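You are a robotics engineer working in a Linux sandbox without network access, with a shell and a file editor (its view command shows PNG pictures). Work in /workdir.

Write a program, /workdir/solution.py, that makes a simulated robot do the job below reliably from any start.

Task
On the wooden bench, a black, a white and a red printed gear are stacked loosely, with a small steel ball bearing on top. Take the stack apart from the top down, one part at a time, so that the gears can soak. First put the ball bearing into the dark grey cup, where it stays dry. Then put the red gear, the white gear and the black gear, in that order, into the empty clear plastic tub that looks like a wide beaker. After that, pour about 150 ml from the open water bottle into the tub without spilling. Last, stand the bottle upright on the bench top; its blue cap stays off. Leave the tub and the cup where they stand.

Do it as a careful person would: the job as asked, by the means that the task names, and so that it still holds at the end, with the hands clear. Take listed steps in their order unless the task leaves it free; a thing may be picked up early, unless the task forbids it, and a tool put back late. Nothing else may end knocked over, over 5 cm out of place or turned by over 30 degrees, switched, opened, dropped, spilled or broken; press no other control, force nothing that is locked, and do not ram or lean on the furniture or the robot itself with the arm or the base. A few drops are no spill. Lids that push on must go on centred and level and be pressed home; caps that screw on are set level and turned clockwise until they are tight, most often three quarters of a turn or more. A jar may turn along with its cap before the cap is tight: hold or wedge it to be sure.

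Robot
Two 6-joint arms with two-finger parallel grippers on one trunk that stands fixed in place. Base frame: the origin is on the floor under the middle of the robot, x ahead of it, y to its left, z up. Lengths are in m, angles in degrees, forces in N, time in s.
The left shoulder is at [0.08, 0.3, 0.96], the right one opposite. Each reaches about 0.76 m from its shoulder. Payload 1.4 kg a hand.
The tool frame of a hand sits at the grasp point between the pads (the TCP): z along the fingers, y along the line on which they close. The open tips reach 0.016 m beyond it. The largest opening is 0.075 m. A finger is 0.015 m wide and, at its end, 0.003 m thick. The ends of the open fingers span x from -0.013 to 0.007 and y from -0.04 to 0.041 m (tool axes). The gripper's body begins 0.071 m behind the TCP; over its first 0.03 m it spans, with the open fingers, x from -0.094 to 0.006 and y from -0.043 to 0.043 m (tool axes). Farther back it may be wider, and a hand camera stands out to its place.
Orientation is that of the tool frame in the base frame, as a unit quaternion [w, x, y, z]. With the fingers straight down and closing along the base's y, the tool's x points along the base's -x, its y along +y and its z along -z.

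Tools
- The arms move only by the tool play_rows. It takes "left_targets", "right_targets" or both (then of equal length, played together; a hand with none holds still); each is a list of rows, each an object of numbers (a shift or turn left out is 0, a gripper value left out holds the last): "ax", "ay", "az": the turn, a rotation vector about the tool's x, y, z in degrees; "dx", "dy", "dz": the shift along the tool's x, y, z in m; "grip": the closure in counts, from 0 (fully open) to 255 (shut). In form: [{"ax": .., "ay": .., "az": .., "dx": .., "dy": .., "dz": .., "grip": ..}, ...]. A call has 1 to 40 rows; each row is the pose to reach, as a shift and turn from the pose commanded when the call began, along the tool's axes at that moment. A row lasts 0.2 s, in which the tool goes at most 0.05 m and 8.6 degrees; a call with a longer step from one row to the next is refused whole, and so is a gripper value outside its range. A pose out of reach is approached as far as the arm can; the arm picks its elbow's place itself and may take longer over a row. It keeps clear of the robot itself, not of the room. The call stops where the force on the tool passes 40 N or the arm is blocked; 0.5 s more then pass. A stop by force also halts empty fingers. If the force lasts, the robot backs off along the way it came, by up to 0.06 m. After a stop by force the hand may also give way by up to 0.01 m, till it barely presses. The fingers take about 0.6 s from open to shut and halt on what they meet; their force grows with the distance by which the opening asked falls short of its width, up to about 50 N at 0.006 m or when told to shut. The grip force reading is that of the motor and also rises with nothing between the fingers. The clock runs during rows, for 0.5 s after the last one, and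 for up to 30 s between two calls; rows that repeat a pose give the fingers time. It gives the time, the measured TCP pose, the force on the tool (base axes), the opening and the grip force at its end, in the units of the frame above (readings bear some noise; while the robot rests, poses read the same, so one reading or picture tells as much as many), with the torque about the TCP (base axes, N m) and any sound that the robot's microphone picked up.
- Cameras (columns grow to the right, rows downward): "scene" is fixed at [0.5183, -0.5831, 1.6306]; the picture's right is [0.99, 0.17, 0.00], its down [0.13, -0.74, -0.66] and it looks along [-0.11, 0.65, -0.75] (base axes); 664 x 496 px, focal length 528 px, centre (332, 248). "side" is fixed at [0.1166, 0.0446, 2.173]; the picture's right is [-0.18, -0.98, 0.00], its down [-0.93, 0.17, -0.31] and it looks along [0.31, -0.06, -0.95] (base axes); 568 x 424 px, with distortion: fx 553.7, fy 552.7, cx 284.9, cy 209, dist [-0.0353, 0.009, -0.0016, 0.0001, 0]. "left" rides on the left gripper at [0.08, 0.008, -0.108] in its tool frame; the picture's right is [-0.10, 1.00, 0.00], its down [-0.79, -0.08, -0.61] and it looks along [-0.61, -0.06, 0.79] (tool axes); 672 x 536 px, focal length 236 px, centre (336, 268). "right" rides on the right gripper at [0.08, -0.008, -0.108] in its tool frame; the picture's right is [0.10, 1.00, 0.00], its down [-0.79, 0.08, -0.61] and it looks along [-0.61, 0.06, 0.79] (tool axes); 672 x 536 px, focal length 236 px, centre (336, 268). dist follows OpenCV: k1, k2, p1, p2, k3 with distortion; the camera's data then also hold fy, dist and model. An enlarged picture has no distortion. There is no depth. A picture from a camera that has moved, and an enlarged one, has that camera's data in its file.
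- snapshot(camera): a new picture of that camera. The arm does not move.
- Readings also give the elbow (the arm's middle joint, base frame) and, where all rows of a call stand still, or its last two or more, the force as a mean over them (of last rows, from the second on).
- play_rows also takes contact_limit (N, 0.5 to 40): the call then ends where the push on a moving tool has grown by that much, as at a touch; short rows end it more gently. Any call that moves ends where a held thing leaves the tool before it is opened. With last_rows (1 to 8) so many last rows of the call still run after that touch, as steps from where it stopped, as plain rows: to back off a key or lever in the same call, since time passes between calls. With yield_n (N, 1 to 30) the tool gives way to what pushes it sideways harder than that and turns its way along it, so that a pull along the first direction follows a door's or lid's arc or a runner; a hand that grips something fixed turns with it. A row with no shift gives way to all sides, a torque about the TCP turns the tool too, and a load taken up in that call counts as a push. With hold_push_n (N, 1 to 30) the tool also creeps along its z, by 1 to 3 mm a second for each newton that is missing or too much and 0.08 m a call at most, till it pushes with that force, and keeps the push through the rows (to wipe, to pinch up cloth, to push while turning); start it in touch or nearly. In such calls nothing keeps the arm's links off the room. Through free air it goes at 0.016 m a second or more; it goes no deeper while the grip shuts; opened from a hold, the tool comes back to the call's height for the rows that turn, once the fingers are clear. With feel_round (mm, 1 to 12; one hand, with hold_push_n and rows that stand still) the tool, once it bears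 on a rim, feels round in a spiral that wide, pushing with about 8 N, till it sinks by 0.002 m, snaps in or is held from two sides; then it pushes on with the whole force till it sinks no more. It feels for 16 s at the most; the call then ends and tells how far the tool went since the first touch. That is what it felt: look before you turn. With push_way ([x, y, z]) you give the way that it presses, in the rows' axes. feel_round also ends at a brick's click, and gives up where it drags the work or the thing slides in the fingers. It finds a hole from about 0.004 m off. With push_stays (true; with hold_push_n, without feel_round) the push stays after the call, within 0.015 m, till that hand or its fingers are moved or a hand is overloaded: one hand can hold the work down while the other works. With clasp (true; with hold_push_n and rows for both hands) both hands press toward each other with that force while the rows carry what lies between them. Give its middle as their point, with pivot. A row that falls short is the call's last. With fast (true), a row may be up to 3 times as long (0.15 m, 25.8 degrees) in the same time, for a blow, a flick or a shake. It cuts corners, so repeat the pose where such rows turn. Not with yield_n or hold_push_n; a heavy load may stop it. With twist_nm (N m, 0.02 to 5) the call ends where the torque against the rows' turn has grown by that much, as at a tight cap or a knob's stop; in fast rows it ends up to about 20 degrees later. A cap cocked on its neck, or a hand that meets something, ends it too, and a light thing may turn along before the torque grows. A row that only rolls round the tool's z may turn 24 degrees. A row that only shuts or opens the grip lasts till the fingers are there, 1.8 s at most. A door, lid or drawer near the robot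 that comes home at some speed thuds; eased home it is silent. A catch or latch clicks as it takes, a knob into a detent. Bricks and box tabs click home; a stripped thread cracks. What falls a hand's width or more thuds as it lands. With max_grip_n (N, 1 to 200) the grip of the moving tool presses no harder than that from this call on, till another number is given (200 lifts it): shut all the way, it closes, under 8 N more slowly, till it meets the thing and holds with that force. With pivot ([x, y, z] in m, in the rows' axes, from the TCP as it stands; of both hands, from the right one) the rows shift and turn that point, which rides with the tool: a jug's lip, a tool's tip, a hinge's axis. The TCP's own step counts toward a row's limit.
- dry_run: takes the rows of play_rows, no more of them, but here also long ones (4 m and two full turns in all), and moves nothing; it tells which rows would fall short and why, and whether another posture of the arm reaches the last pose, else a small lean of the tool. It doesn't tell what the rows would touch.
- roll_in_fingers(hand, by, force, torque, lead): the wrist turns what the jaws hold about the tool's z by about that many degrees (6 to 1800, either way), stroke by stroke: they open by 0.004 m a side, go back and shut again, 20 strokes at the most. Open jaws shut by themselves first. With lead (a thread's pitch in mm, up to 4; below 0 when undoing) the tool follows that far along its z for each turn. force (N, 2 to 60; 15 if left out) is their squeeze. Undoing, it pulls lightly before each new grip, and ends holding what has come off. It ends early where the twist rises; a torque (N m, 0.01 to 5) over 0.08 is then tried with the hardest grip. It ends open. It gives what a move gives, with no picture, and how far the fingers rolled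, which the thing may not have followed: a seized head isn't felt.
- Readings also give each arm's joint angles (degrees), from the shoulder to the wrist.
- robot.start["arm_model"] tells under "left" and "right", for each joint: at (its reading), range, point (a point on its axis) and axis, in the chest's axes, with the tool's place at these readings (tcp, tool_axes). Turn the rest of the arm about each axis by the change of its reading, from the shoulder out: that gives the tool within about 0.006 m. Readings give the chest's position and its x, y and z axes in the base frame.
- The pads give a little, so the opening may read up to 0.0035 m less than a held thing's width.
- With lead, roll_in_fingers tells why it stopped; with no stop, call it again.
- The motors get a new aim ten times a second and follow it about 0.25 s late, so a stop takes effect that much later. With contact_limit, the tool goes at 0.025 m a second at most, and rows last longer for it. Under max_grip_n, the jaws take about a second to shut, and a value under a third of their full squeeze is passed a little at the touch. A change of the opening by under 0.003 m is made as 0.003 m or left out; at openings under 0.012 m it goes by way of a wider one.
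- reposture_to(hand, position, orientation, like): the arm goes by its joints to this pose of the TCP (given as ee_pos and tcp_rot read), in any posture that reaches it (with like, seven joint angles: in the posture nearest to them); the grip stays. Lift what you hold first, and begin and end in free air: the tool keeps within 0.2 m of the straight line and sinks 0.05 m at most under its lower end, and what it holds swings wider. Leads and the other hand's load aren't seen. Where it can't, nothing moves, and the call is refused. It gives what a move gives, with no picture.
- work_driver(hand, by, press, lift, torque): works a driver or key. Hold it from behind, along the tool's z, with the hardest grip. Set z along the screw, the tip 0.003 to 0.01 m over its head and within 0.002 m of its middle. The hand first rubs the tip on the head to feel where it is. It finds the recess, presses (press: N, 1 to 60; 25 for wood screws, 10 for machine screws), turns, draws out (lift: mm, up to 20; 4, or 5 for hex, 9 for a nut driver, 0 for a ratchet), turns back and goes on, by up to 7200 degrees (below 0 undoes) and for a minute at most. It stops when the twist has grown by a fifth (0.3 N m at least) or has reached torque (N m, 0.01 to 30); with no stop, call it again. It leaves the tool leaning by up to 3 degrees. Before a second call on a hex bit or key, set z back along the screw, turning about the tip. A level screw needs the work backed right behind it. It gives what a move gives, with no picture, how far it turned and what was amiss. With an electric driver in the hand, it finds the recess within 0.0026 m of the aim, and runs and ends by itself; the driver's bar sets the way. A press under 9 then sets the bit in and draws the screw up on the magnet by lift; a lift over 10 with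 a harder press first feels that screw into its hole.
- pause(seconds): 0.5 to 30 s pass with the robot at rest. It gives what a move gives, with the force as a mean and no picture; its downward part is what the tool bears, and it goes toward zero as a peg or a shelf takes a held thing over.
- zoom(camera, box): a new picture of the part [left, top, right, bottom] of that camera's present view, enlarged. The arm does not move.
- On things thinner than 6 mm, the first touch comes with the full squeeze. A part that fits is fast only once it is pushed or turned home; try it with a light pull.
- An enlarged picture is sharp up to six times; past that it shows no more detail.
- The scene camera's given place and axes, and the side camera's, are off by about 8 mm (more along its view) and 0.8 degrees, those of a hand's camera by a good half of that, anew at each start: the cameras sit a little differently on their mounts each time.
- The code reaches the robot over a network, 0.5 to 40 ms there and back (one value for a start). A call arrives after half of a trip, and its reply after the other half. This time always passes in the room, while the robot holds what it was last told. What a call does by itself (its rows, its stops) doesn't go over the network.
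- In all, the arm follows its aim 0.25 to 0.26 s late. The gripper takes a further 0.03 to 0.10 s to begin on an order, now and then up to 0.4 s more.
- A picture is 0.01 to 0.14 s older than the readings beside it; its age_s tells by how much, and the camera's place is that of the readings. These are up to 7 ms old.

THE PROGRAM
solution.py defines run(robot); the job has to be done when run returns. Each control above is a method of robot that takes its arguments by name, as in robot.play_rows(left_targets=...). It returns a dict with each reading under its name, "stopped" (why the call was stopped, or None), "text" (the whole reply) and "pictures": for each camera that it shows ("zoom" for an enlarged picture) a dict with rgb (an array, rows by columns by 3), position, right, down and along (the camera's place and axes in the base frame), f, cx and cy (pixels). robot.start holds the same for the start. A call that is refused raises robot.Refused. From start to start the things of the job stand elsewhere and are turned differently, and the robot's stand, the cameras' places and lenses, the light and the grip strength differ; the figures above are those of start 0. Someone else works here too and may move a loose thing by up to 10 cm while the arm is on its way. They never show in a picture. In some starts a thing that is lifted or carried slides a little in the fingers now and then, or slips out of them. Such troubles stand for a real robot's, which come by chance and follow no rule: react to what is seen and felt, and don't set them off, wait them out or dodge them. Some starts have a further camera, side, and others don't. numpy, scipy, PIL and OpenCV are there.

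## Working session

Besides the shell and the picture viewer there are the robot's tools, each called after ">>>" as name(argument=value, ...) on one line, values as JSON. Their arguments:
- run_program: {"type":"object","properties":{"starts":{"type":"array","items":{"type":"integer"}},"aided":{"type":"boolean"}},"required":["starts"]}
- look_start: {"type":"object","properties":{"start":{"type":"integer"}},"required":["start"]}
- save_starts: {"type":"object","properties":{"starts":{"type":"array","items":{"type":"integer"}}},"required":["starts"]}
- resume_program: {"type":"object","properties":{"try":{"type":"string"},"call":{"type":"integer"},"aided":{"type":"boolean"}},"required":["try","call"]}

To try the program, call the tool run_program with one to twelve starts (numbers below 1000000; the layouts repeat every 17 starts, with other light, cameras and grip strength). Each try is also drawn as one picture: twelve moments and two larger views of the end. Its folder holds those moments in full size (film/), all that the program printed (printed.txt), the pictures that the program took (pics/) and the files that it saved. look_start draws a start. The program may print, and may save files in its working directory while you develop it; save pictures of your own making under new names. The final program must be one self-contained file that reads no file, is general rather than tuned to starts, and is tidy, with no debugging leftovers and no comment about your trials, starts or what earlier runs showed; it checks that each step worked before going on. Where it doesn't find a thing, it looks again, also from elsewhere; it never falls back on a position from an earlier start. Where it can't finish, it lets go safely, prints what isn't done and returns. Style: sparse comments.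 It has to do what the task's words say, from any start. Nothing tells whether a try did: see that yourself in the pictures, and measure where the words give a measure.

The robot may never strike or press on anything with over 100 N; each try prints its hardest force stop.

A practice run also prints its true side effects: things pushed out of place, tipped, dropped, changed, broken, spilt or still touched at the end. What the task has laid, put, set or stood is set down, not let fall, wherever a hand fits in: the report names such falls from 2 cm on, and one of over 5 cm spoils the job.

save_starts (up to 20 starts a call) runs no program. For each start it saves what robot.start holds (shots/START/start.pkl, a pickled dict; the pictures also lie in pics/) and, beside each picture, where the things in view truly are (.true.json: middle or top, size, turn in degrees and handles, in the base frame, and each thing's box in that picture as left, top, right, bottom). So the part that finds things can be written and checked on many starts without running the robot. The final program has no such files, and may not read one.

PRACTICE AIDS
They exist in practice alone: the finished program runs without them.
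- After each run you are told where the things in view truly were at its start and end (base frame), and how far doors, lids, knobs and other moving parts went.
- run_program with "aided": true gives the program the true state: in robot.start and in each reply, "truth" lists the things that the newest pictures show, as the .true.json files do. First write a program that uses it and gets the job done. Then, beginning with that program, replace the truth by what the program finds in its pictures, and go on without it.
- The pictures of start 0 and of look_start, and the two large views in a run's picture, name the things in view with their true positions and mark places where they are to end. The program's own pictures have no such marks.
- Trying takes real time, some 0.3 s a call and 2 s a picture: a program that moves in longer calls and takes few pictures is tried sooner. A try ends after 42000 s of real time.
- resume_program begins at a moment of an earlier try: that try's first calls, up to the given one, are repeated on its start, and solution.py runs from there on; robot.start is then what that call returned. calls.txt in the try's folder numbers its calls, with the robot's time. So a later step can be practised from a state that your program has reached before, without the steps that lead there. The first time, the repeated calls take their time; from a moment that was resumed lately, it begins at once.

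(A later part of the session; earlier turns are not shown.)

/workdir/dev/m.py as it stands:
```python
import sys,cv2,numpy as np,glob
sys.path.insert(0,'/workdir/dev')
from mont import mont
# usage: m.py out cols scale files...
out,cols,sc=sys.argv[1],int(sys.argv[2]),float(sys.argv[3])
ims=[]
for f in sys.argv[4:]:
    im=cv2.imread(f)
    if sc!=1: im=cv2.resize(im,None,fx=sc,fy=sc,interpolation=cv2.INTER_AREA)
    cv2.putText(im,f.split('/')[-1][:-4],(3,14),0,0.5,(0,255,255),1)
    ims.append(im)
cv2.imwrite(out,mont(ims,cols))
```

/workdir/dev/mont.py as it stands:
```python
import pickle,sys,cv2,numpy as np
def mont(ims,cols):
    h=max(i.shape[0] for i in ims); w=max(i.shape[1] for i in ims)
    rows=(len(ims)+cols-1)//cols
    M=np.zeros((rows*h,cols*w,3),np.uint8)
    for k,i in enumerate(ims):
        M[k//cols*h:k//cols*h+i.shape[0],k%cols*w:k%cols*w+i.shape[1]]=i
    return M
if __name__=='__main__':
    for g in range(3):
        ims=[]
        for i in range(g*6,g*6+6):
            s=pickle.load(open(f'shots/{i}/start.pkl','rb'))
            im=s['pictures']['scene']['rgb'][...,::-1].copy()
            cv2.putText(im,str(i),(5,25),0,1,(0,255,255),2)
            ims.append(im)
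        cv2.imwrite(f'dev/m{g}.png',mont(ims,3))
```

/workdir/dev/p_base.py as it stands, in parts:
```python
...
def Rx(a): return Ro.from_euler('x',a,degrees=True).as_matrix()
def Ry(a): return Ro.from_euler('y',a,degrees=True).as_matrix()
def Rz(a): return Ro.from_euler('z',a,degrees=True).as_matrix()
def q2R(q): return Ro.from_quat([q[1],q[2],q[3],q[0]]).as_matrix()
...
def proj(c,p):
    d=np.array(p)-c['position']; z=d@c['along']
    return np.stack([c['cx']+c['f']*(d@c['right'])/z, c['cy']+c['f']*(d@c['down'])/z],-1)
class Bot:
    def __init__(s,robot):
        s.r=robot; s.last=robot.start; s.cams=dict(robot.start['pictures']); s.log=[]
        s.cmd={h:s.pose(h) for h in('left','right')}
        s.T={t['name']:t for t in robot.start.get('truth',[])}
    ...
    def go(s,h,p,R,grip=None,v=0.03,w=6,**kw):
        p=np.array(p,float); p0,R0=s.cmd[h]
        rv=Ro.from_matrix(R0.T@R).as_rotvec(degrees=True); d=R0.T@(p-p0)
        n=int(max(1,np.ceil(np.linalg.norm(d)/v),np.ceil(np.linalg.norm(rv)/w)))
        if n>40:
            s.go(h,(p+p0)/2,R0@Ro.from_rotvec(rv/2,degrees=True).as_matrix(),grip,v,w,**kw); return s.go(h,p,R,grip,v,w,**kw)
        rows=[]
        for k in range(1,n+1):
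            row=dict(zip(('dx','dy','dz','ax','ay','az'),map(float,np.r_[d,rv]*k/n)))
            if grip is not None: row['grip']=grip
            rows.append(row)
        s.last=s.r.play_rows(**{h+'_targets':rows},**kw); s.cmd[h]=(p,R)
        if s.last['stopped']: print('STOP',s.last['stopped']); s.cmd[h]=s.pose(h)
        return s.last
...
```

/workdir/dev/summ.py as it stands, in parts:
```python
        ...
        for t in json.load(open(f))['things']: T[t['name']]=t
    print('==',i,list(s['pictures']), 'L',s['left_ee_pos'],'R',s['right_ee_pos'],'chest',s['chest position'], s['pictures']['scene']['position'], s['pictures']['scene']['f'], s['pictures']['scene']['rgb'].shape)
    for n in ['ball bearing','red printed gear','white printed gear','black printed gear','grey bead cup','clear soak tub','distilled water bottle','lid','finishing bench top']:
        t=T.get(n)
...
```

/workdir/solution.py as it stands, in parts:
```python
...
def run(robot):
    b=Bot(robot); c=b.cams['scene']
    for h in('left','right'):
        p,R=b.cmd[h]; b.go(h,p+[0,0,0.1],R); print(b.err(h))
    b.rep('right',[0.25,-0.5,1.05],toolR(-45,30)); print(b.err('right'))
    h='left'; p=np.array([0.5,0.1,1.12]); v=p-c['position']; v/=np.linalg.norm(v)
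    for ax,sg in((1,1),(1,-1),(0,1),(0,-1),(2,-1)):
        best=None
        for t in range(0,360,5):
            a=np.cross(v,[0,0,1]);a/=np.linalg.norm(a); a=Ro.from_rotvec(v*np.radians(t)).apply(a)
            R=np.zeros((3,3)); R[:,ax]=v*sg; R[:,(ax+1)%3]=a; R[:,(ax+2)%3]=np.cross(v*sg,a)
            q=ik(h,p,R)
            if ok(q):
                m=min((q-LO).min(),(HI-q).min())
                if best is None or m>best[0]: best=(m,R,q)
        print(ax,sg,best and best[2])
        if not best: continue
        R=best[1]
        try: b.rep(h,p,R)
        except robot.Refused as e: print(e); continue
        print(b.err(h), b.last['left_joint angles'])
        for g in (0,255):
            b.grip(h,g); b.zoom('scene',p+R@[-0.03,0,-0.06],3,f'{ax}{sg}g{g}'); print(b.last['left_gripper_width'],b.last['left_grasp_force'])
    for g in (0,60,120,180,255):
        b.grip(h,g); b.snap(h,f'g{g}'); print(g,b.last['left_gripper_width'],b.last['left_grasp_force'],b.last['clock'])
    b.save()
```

```bash
cd /workdir; ls runs/004_start16 runs/004_start16/pics; cat > dev/grid.py <<'E'
import pickle,sys,cv2,numpy as np
sys.path.insert(0,'dev')
from p_base import *
from mont import mont
L=pickle.load(open('runs/004_start16/log.pkl','rb'))
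ims=[]
for e in L:
    if e['cam']!='scene': continue
    c=e['pic']; p=np.array(e['read']['left_ee_pos']); R=q2R(e['read']['left_tcp_rot'])
    ax=0 if e['tag'].startswith('11') else 1
    s=4000
    a=np.arange(-0.13,0.11,1/s) if ax==0 else np.arange(-0.12,0.12,1/s); z=np.arange(-0.17,0.03,1/s)
    A,Z=np.meshgrid(a,z); P=np.zeros(A.shape+(3,)); P[...,ax]=A;P[...,2]=Z
    uv=proj(c,P@R.T+p).astype(np.float32)
    im=cv2.remap(c['rgb'][...,::-1],uv[...,0],uv[...,1],cv2.INTER_CUBIC)
    im=(255*(im/255.)**0.6).astype(np.uint8)
    for t in np.arange(-0.2,0.2,0.02):
        x=int(round((t-a[0])*s)); y=int(round((t-z[0])*s))
        col=(0,0,255) if abs(t)<1e-6 else (0,255,0)
        ov=im.copy(); cv2.line(ov,(x,0),(x,2000),col,1); cv2.line(ov,(0,y),(2000,y),col,1); im=cv2.addWeighted(im,.6,ov,.4,0)
        cv2.putText(im,'%d'%round(t*1000),(x+2,12),0,.4,(0,255,255)); cv2.putText(im,'%d'%round(t*1000),(2,y-2),0,.4,(0,255,255))
    ims.append(im)
cv2.imwrite('dev/a.png',mont(ims,2))
E
python3 dev/grid.py
```

```text
runs/004_start16:
calls.txt
film
film.png
log.pkl
pics
printed.txt
solution.py

runs/004_start16/pics:
000_left.json
000_left.png
000_right.json
000_right.png
000_scene.json
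000_scene.png
000_side.json
000_side.png
007_zoom.json
007_zoom.png
009_zoom.json
009_zoom.png
012_zoom.json
012_zoom.png
014_zoom.json
014_zoom.png
018_left.json
018_left.png
020_left.json
020_left.png
022_left.json
022_left.png
024_left.json
024_left.png
026_left.json
026_left.png
```

View /workdir/dev/a.png

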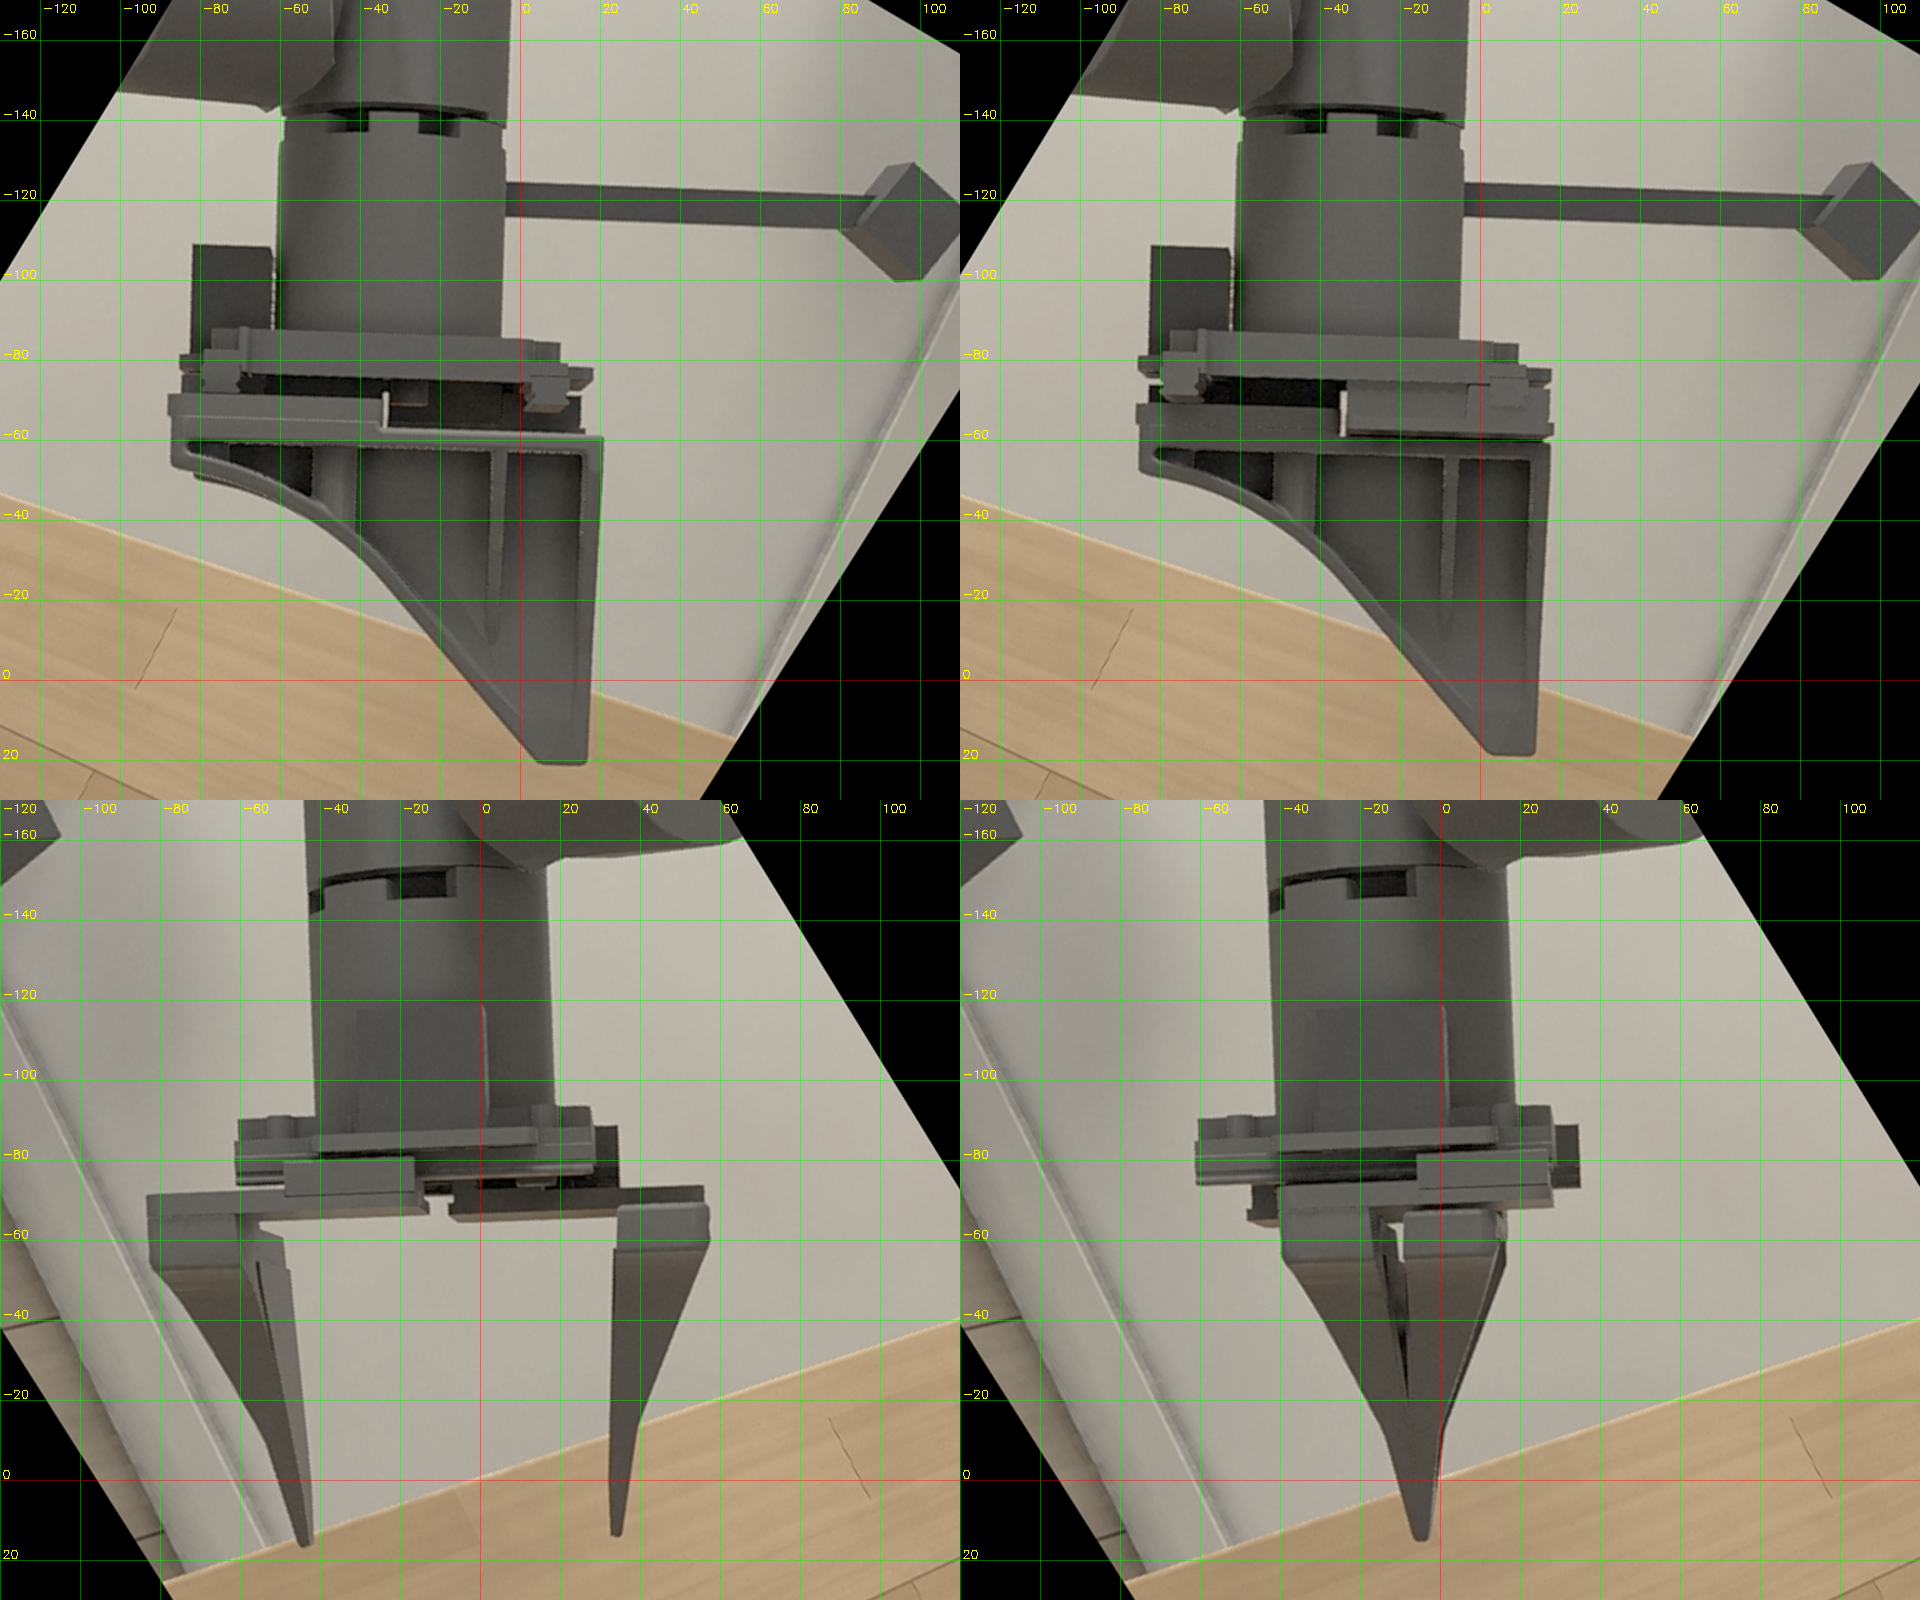

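```bash
cd /workdir
cat > dev/k.py <<'E'
"""Take the gear stack apart, put the gears to soak and pour 150 ml of water on them."""
import cv2
import numpy as np
from scipy import ndimage
from scipy.optimize import least_squares
from scipy.spatial.transform import Rotation

BENCH = 0.85
UP = np.array([0.0, 0.0, 1.0])
OPEN = 0.075


# ---------------------------------------------------------------- geometry

def turn(axis, degrees):
    """Rotation matrices about the x, y or z axis."""
    a = np.radians(np.asarray(degrees, float))
    i, j = (axis + 1) % 3, (axis + 2) % 3
    m = np.zeros(a.shape + (3, 3))
    m[..., axis, axis] = 1
    m[..., i, i] = m[..., j, j] = np.cos(a)
    m[..., j, i], m[..., i, j] = np.sin(a), -np.sin(a)
    return m


def rotation(vector):
    return Rotation.from_rotvec(vector, degrees=True).as_matrix()


def rotvec(matrix):
    return Rotation.from_matrix(matrix).as_rotvec(degrees=True)


def facing(heading, tilt):
    """Tool axes with a level closing line and the fingers leaning forward from straight down."""
    return turn(2, heading) @ turn(1, 180 - np.asarray(tilt, float))


def norm(v):
    return np.linalg.norm(v, axis=-1)


def unit(v):
    return v / np.maximum(norm(v), 1e-12)[..., None]


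def bearing_of(v):
    return np.degrees(np.arctan2(v[..., 1], v[..., 0]))


def place(p, R, points):
    """Tool-frame points in the base frame, for one pose or many."""
    return p[..., None, :] + points @ np.swapaxes(R, -1, -2)


# ---------------------------------------------------------------- the arm's body

UPPER, FORE, FORE_BEND, WRIST = 0.264, 0.2522, 13.76, 0.074
WRIST_TO_TCP = np.array([0.044, 0.0, 0.1663])
LOW = np.array([-140.0, -84, 24, -85, -84, -114])
HIGH = np.array([140.0, 114, 170, 85, 84, 114])
TIP = np.array([0.0, 0.0, 0.016])

FINGER_EDGE = np.array(
    [(6, z) for z in (16, 9, 2, -6, -14, -21, -28, -35, -42, -52, -66)]
    + [(-6, 16), (-13, 8), (-20, 0), (-26, -7), (-32, -14), (-38, -21), (-44, -28), (-51, -36),
       (-62, -43), (-78, -49), (-95, -52), (-95, -68), (-20, -30), (-20, -55), (-50, -60)]) / 1000
PALM = np.array(
    [(x, y, -76, 14) for x in (-84, -58, -30, -4) for y in (-34, 0, 34)]
    + [(-44, 0, z, 32) for z in (-105, -130, -155, -180)] + [(-83, 0, -97, 20)]
    + [(x, 0, -116, 12) for x in (0, 17, 34, 51, 68)] + [(87, 0, -116, 26)]) / 1000


def finger_points(opening):
    x, z = FINGER_EDGE.T
    thick = np.interp(z, [-0.055, -0.014, 0.016], [0.025, 0.0075, 0.003])
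    return np.concatenate([np.c_[x, s * (opening / 2 + t), z] for s in (-1, 1) for t in (0 * thick, thick)])


def shoulder(side):
    return np.array([0.06, 0.3 if side == "left" else -0.3, 0.96])


def joints_for(side, p, R):
    """Joint angles for tool poses, and how far (degrees) they stay inside their ranges."""
    w = p - R @ WRIST_TO_TCP - shoulder(side)
    a1 = bearing_of(w)
    m = turn(2, -a1) @ R
    a5 = -np.degrees(np.arcsin(np.clip(m[..., 1, 2], -1, 1)))
    a6 = np.degrees(np.arctan2(m[..., 1, 0], m[..., 1, 1]))
    pitch = (np.degrees(np.arctan2(m[..., 0, 2], m[..., 2, 2])) + 60) % 360 - 60
    x = norm(w[..., :2]) - 0.02 - WRIST * np.sin(np.radians(pitch))
    z = w[..., 2] - WRIST * np.cos(np.radians(pitch))
    c = (x * x + z * z - UPPER ** 2 - FORE ** 2) / (2 * UPPER * FORE)
    bend = np.arccos(np.clip(c, -1, 1))
    a2 = np.degrees(np.arctan2(x, z) - np.arctan2(FORE * np.sin(bend), UPPER + FORE * np.cos(bend)))
    a3 = np.degrees(bend) + FORE_BEND
    q = np.stack([a1, a2, a3, pitch - a2 - a3, a5, a6], -1)
    return q, np.minimum(q - LOW, HIGH - q).min(-1)


def chain(side, q):
    """Elbow, wrist joint, wrist centre, wrist axes and the tool's pose at these joint angles."""
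    yaw = turn(2, q[..., 0])
    elbow = shoulder(side) + 0.02 * yaw[..., 0] + UPPER * (yaw @ turn(1, q[..., 1]))[..., 2]
    joint = elbow + FORE * (yaw @ turn(1, q[..., 1] + q[..., 2] - FORE_BEND))[..., 2]
    axes = yaw @ turn(1, q[..., 1:4].sum(-1))
    centre = joint + WRIST * axes[..., 2]
    R = axes @ turn(0, q[..., 4]) @ turn(2, q[..., 5])
    return elbow, joint, centre, axes, centre + R @ WRIST_TO_TCP, R


def tool_pose(side, q):
    return chain(side, q)[4:]


def arm_balls(side, q):
    """Centres and radii of balls that cover the arm up to the fingers' roots."""
    elbow, joint, centre, axes, p, R = chain(side, q)
    links = [elbow + t * (joint - elbow) for t in (0.0, 0.3, 0.55, 0.8, 1.0)]
    links += [centre - d * axes[..., 0] for d in (0.055, 0.08)] + [(joint + centre) / 2 - 0.03 * axes[..., 0]]
    radii = np.r_[0.05, 0.045, 0.045, 0.045, 0.048, 0.038, 0.038, 0.04, PALM[:, 3]]
    return np.concatenate([np.stack(links, -2), place(p, R, PALM[:, :3])], -2), radii


def gap_to_posts(points, radii, posts):
    """Least distance from balls to upright cylinders (x, y, radius, top)."""
    gap = np.full(points.shape[:-2], 1.0)
    for x, y, r, top in posts:
        out = np.hypot(points[..., 0] - x, points[..., 1] - y) - r
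        over = points[..., 2] - top
        d = np.where((out > 0) & (over > 0), np.hypot(out, over), np.maximum(out, over))
        gap = np.minimum(gap, (d - radii).min(-1))
    return gap


def line(q0, q1, step=2.0):
    n = int(np.ceil(np.abs(q1 - q0).max() / step)) + 1
    return np.linspace(q0, q1, max(n, 2))


def route(side, q0, q1, gap, need=0.02):
    """A short joint path with room around it; gap(q) gives the room at many postures."""
    rng = np.random.default_rng(0)
    ends = gap(np.array([q0, q1]))

    def cost(a, b):
        q = line(a, b, 2.5)
        p = tool_pose(side, q)[0]
        floor = np.full(len(q), need)
        for end, room in zip((q0, q1), ends):
            floor = np.minimum(floor, room - 0.002 + 0.15 * norm(p - tool_pose(side, end)[0]))
        room = gap(q)
        if (room < floor).any():
            return np.inf
        length = norm(np.diff(p, axis=0)) + norm(np.diff(q, axis=0)) * 0.001
        return (length * (1 + (0.05 / np.maximum(room[1:], 0.008)) ** 2)).sum() + 0.03

    best, path = cost(q0, q1), [q0, q1]
    if gap(line(q0, q1)).min() > 0.05:
        return path
    for spread in (12.0, 25.0, 40.0):
        mix = np.clip(rng.uniform(-0.3, 1.3, (400, 1)), 0, 1)
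        vias = q0 + mix * (q1 - q0) + rng.normal(size=(400, 6)) * spread * [0.7, 1, 1, 1, 0.5, 0.5]
        vias = np.clip(vias, LOW, HIGH)
        vias = vias[gap(vias) > need + 0.01][:70]
        there = np.array([cost(q0, v) for v in vias])
        back = np.array([cost(v, q1) for v in vias])
        for i in np.argsort(there)[:7]:
            for j in np.argsort(back)[:7]:
                if there[i] + back[j] < best:
                    total = there[i] + cost(vias[i], vias[j]) + back[j]
                    if total < best:
                        best, path = total, [q0, vias[i], vias[j], q1]
        for v, total in zip(vias, there + back):
            if total < best:
                best, path = total, [q0, v, q1]
        if np.isfinite(best):
            return path
    return None

E
cat > dev/p3.py <<'E'
import pickle
np.set_printoptions(precision=4,suppress=True,linewidth=200)
def q2R(q): return Rotation.from_quat([q[1],q[2],q[3],q[0]]).as_matrix()
def proj(c,p):
    d=np.array(p)-c['position']; z=d@c['along']
    return np.stack([c['cx']+c['f']*(d@c['right'])/z, c['cy']+c['f']*(d@c['down'])/z],-1)
class Bot:
    def __init__(s,robot):
        s.r=robot; s.last=robot.start; s.cams=dict(robot.start['pictures']); s.log=[]; s.moves=[]
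        s.cmd={h:s.pose(h) for h in('left','right')}
        s.T={}; s.truth(robot.start); s.open={'left':.075,'right':.075}
    def truth(s,r):
        for t in r.get('truth') or []: s.T[t['name']]=t
    def at(s,n): return np.array(s.T[n]['centre'])
    def posts(s,skip=()):
        P=[(0.6,0,5,BENCH)]
        for n,r,t in(('grey bead cup',.036,.925),('clear soak tub',.05,.925),('distilled water bottle',.033,1.0),('distilled water bottle',.019,1.038),('black printed gear',.03,.911)):
            if n not in skip: P.append((*s.at(n)[:2],r,t))
        return P
    def gap(s,h,skip=()):
        P=s.posts(skip)
        def g(q):
            b,r=arm_balls(h,q); p,R=tool_pose(h,q)
            return np.minimum(gap_to_posts(b,r,P),gap_to_posts(place(p,R,finger_points(s.open[h])),0,P))
        return g
    def pose(s,h): return np.array(s.last[h+'_ee_pos']),q2R(s.last[h+'_tcp_rot'])
    def play(s,h,ps,Rs,grip=None,**kw):
        for k in range(0,len(ps),40):
            p0,R0=s.cmd[h]; rows=[]
            for p,R in zip(ps[k:k+40],Rs[k:k+40]):
                rows.append(dict(zip(('dx','dy','dz','ax','ay','az'),map(float,np.r_[R0.T@(p-p0),rotvec(R0.T@R)]))))
                if grip is not None: rows[-1]['grip']=grip
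            s.last=s.r.play_rows(**{h+'_targets':rows},**kw); s.cmd[h]=(p,R)
            s.moves.append((h,p,R,{k:v for k,v in s.last.items() if k not in('pictures','truth','text')}))
            if s.last['stopped']: print('STOP',s.last['stopped']); s.cmd[h]=s.pose(h); return
    def go(s,h,p,R,v=0.02,w=5,**kw):
        p=np.array(p,float); p0,R0=s.cmd[h]; rv=rotvec(R0.T@R)
        n=int(max(1,np.ceil(norm(p-p0)/v),np.ceil(norm(rv)/w))); t=np.arange(1,n+1)[:,None]/n
        s.play(h,p0+t*(p-p0),R0@rotation(t*rv),**kw)
    def travel(s,h,p,R,skip=(),v=0.03,w=6):
        q0=joints_for(h,*s.cmd[h])[0]; q1,m=joints_for(h,np.array(p),R)
        path=route(h,q0,q1,s.gap(h,skip)); assert path and m>=0,(m,q1,s.gap(h,skip)(np.array([q0,q1])))
        qs=[]
        for a,b in zip(path,path[1:]):
            pp,RR=tool_pose(h,line(a,b,1)); n=int(np.ceil(max(norm(np.diff(pp,axis=0)).max()/v,norm(rotvec(np.swapaxes(RR[:-1],1,2)@RR[1:])).max()/w)*(len(pp)-1)))
            qs+=list(np.linspace(a,b,n+1)[1:])
        s.play(h,*tool_pose(h,np.array(qs)))
    def settle(s,h,p,R,n=5,tol=0.0007):
        for i in range(n):
            pr,Rr=s.pose(h); e=p-pr; er=rotvec(R@Rr.T)
            if norm(e)<tol and norm(er)<0.7: break
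            s.go(h,s.cmd[h][0]+e,rotation(er)@s.cmd[h][1])
        print('  settled',i,(p-s.pose(h)[0])*1000)
    def grip(s,h,wd,**kw):
        s.last=s.r.play_rows(**{h+'_targets':[{'grip':int(round(255*(1-wd/.075)))}]},**kw); s.open[h]=s.last[h+'_gripper_width']; return s.last
    def keep(s,r,cam,key,tag):
        s.truth(r)
        s.log.append(dict(tag=tag,cam=cam,pic=r['pictures'][key],truth=r.get('truth'),T=dict(s.T),read={k:v for k,v in s.last.items() if k not in('pictures','truth','text')}))
        return r['pictures'][key]
    def snap(s,cam,tag=''):
        s.cams[cam]=s.keep(s.r.snapshot(camera=cam),cam,cam,tag); return s.cams[cam]
    def zoom(s,cam,p,k,tag='',uv=None):
        c=dict(s.cams[cam]); H,W=c['rgb'].shape[:2]; w,hh=W/k/2,H/k/2
        if cam in s.cmd:
            R0=q2R(s.r.start[cam+'_tcp_rot']); p0=np.array(s.r.start[cam+'_ee_pos']); c0=s.r.start['pictures'][cam]; p1,R1=s.pose(cam); M=R1@R0.T
            c.update(position=M@(c0['position']-p0)+p1,**{k_:M@c0[k_] for k_ in('right','down','along')})
        u,v=proj(c,p) if uv is None else uv
        u=np.clip(u,w,W-w);v=np.clip(v,hh,H-hh)
        return s.keep(s.r.zoom(camera=cam,box=[int(u-w),int(v-hh),int(u+w),int(v+hh)]),cam,'zoom',tag)
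    def save(s): pickle.dump((s.log,s.moves),open('log.pkl','wb'))
    def park(s,h):
        sg=1 if h=='left' else -1
        s.travel(h,np.array([0.27,0.38*sg,1.03]),facing(20*sg,25))
    def best(s,h,p,tilts,pref,skip=(),lifts=(0,.03,.06),off=np.zeros(3)):
        az=bearing_of(p-shoulder(h)); Y,Tl=[a.ravel() for a in np.meshgrid(az+np.arange(-60,61,5),tilts)]
        R=facing(Y,Tl); sc=-np.abs(Tl-pref)*.0005-np.abs(Y-az)*.0001; room=np.full(len(Y),.03)
        for l in lifts:
            q,m=joints_for(h,p-R@off+UP*l,R); b,r=arm_balls(h,q)
            room=np.minimum(room,s.gap(h,skip)(q)+np.where(m<0,-1,0)) if l>0.02 else np.minimum(room,gap_to_posts(b,r,s.posts(skip))+np.where(m<0,-1,0))
        i=np.argmax(sc+room); print(h,'best',Y[i]-az,Tl[i],room[i]); return R[i]
E
cat > dev/p3r.py <<'E'
def run(robot):
    b=Bot(robot)
    try: job(b)
    finally: b.save()
def job(b):
    for h in('left','right'):
        p,R=b.cmd[h]; b.go(h,p+[0,0,0.05],R); b.park(h)
    b.snap('scene','park')
    S=b.at('ball bearing'); C=b.at('grey bead cup'); U=b.at('clear soak tub'); B=b.at('distilled water bottle')
    for p,k,t in((S-[0,0,.025],6,'stack'),(C,5,'cup'),(U,4,'tub'),(B,3,'bottle')): b.zoom('scene',p,k,t)
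    for h in('left','right'):
        R=b.best(h,S,np.arange(20,60,2),30,off=TIP)
        for l in(.06,.025):
            p=S-R@TIP+UP*l
            if l>.05: b.travel(h,p,R)
            b.settle(h,p,R); b.snap(h,f'stack{l}'); b.zoom(h,S-[0,0,.015],3,f'stack{l}')
        b.go(h,b.cmd[h][0]+UP*.035,b.cmd[h][1])
        X=(C if h=='left' else U)+UP*.0375
        R=b.best(h,X+UP*.01,np.arange(10,50,2),20,off=TIP,lifts=(0.021,.05))
        for l in(.05,.02):
            p=X-R@TIP+UP*l
            if l>.04: b.travel(h,p,R)
            b.settle(h,p,R); b.snap(h,f'rim{l}'); b.zoom(h,X-[0,0,.025],2,f'rim{l}')
        b.go(h,b.cmd[h][0]+UP*.035,b.cmd[h][1])
        if h=='left': b.park(h)
    for tl in(60,85):
        az=bearing_of(B-shoulder(h)); best=None
        for d in np.arange(-50,51,5):
            R=facing(az+d,tl); p=B+UP*.02-turn(2,az+d)[:,0]*.075; q,m=joints_for(h,p,R)
            sc=min(b.gap(h)(q),.03)-abs(d)*1e-4-(m<0)
            if best is None or sc>best[0]: best=(sc,p,R)
        print(tl,best[0])
        if best[0]<.01: continue
        b.travel(h,*best[1:]); b.settle(h,*best[1:]); b.snap(h,f'bottle{tl}'); b.zoom(h,B+UP*.03,2,f'bottle{tl}')
    b.park(h)
E
cat dev/k.py dev/p3.py dev/p3r.py > solution.py
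```

```text
(no output)
```

>>> run_program(starts=[2], aided=true)

```text
start 2: the program ran to its end; ended at 68 s after 81 calls; force stops 0; side effects: none; picture: runs/005_start2/film.png
truly, at the start (base frame, m): ball bearing middle [0.54, 0.02, 0.907], turned -90.0 degrees; grey bead cup middle [0.513, 0.23, 0.888], turned -148.0 degrees; red printed gear middle [0.54, 0.02, 0.894], turned -90.0 degrees; clear soak tub middle [0.478, -0.169, 0.888], turned -103.0 degrees; white printed gear middle [0.54, 0.02, 0.874], turned -90.0 degrees; black printed gear middle [0.54, 0.02, 0.857], turned -90.0 degrees; distilled water bottle middle [0.588, -0.179, 0.944], turned 171.0 degrees; finishing bench top top [0.68, 0.16, 0.85], turned -90.0 degrees; support scrap middle [0.695, 0.173, 0.86], turned -97.0 degrees; sponge middle [0.73, 0.29, 0.866]; grey printed cover plate middle [0.73, -0.345, 0.86], turned 0.0 degrees; tools drawer middle [0.623, 0.41, 0.652], slid to 0.0 (shut 0.0, open 0.38); sanding block middle [0.74, -0.24, 0.865], turned -5.0 degrees; yellow scrap tray middle [0.725, 0.165, 0.87], turned 0.0 degrees; support scrap middle [0.725, 0.165, 0.86], turned -88.0 degrees; brass insert of the grey block middle [0.725, -0.13, 0.866], slid to 0.0 (shut 0.0, open 0.006)
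truly, at the end (base frame, m): ball bearing middle [0.54, 0.02, 0.907], turned -90.0 degrees; grey bead cup middle [0.513, 0.23, 0.888], turned -148.0 degrees; red printed gear middle [0.54, 0.02, 0.894], turned -90.0 degrees; clear soak tub middle [0.478, -0.169, 0.888], turned -103.0 degrees; white printed gear middle [0.54, 0.02, 0.874], turned -90.0 degrees; black printed gear middle [0.54, 0.02, 0.857], turned -90.0 degrees; distilled water bottle middle [0.588, -0.179, 0.944], turned 171.0 degrees; finishing bench top top [0.68, 0.16, 0.85], turned -90.0 degrees; lid middle [0.6, -0.33, 0.858], turned -90.0 degrees
truly, parts that move: tools drawer slides from 0 (shut) to 380 (open) mm: 0 at the start, 0 to 0 on the way, 0 at the end; brass insert of the grey block slides from 0 (shut) to 6 (open) mm: 0 at the start, 0 to 0 on the way, 0 at the end; dryer dial turns from -35 (shut) to 35 (open) degrees: -35 at the start, -35 to -35 on the way, -35 at the end; brass insert of the white block slides from 0 (shut) to 6 (open) mm: 0 at the start, 0 to 0 on the way, 0 at the end; brass insert of the green block slides from 0 (shut) to 6 (open) mm: 0 at the start, 0 to 0 on the way, 0 at the end
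left best 0.0 30 0.024305404675867278
  settled 2 [-0.4102  0.231   0.3564]
  settled 2 [ 0.0898 -0.169  -0.4436]
left best 0.0 20 0.029510501166026073
  settled 1 [-0.2081 -0.4643 -0.3649]
  settled 4 [-0.5081  0.3357 -2.0649]
right best 0.0 34 0.023959837053903827
  settled 4 [ 1.2556  0.337  -7.3354]
  settled 4 [-0.6444  0.537  -0.0354]
right best -10.0 20 0.02899804323269738
  settled 4 [ 0.6733 -0.3049  0.1351]
  settled 4 [-0.3267 -0.2049  0.4351]
60 0.02580384757729348
  settled 4 [ 2.2951 -0.4532  3.8   ]
85 0.011441127424746591
  settled 4 [-0.7049  0.2468 -2.7   ]
```

```bash
cd /workdir; cat > dev/lm.py <<'E'
# montage of logged pictures: lm.py run cols scale idx...
import sys,cv2,pickle,numpy as np,glob
sys.path.insert(0,'/workdir/dev')
from mont import mont
d=glob.glob(f'/workdir/runs/{int(sys.argv[1]):03d}_*')[0]
L=pickle.load(open(d+'/log.pkl','rb'))[0]
if len(sys.argv)==2:
    print([(i,e['cam'],e['tag']) for i,e in enumerate(L)]); sys.exit()
cols,sc=int(sys.argv[2]),float(sys.argv[3]); ims=[]
for i in map(int,sys.argv[4:]):
    im=L[i]['pic']['rgb'][...,::-1].copy()
    if sc!=1: im=cv2.resize(im,None,fx=sc,fy=sc,interpolation=cv2.INTER_AREA)
    cv2.putText(im,f"{i} {L[i]['cam']} {L[i]['tag']}",(3,14),0,0.5,(0,255,255),1); ims.append(im)
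cv2.imwrite('/workdir/dev/a.png',mont(ims,cols))
E
python3 dev/lm.py 5; python3 dev/lm.py 5 4 0.7 5 6 7 8 9 10 16 18 20 21 22 24
```

```text
[(0, 'scene', 'park'), (1, 'scene', 'stack'), (2, 'scene', 'cup'), (3, 'scene', 'tub'), (4, 'scene', 'bottle'), (5, 'left', 'stack0.06'), (6, 'left', 'stack0.06'), (7, 'left', 'stack0.025'), (8, 'left', 'stack0.025'), (9, 'left', 'rim0.05'), (10, 'left', 'rim0.05'), (11, 'left', 'rim0.02'), (12, 'left', 'rim0.02'), (13, 'right', 'stack0.06'), (14, 'right', 'stack0.06'), (15, 'right', 'stack0.025'), (16, 'right', 'stack0.025'), (17, 'right', 'rim0.05'), (18, 'right', 'rim0.05'), (19, 'right', 'rim0.02'), (20, 'right', 'rim0.02'), (21, 'right', 'bottle60'), (22, 'right', 'bottle60'), (23, 'right', 'bottle85'), (24, 'right', 'bottle85')]
```

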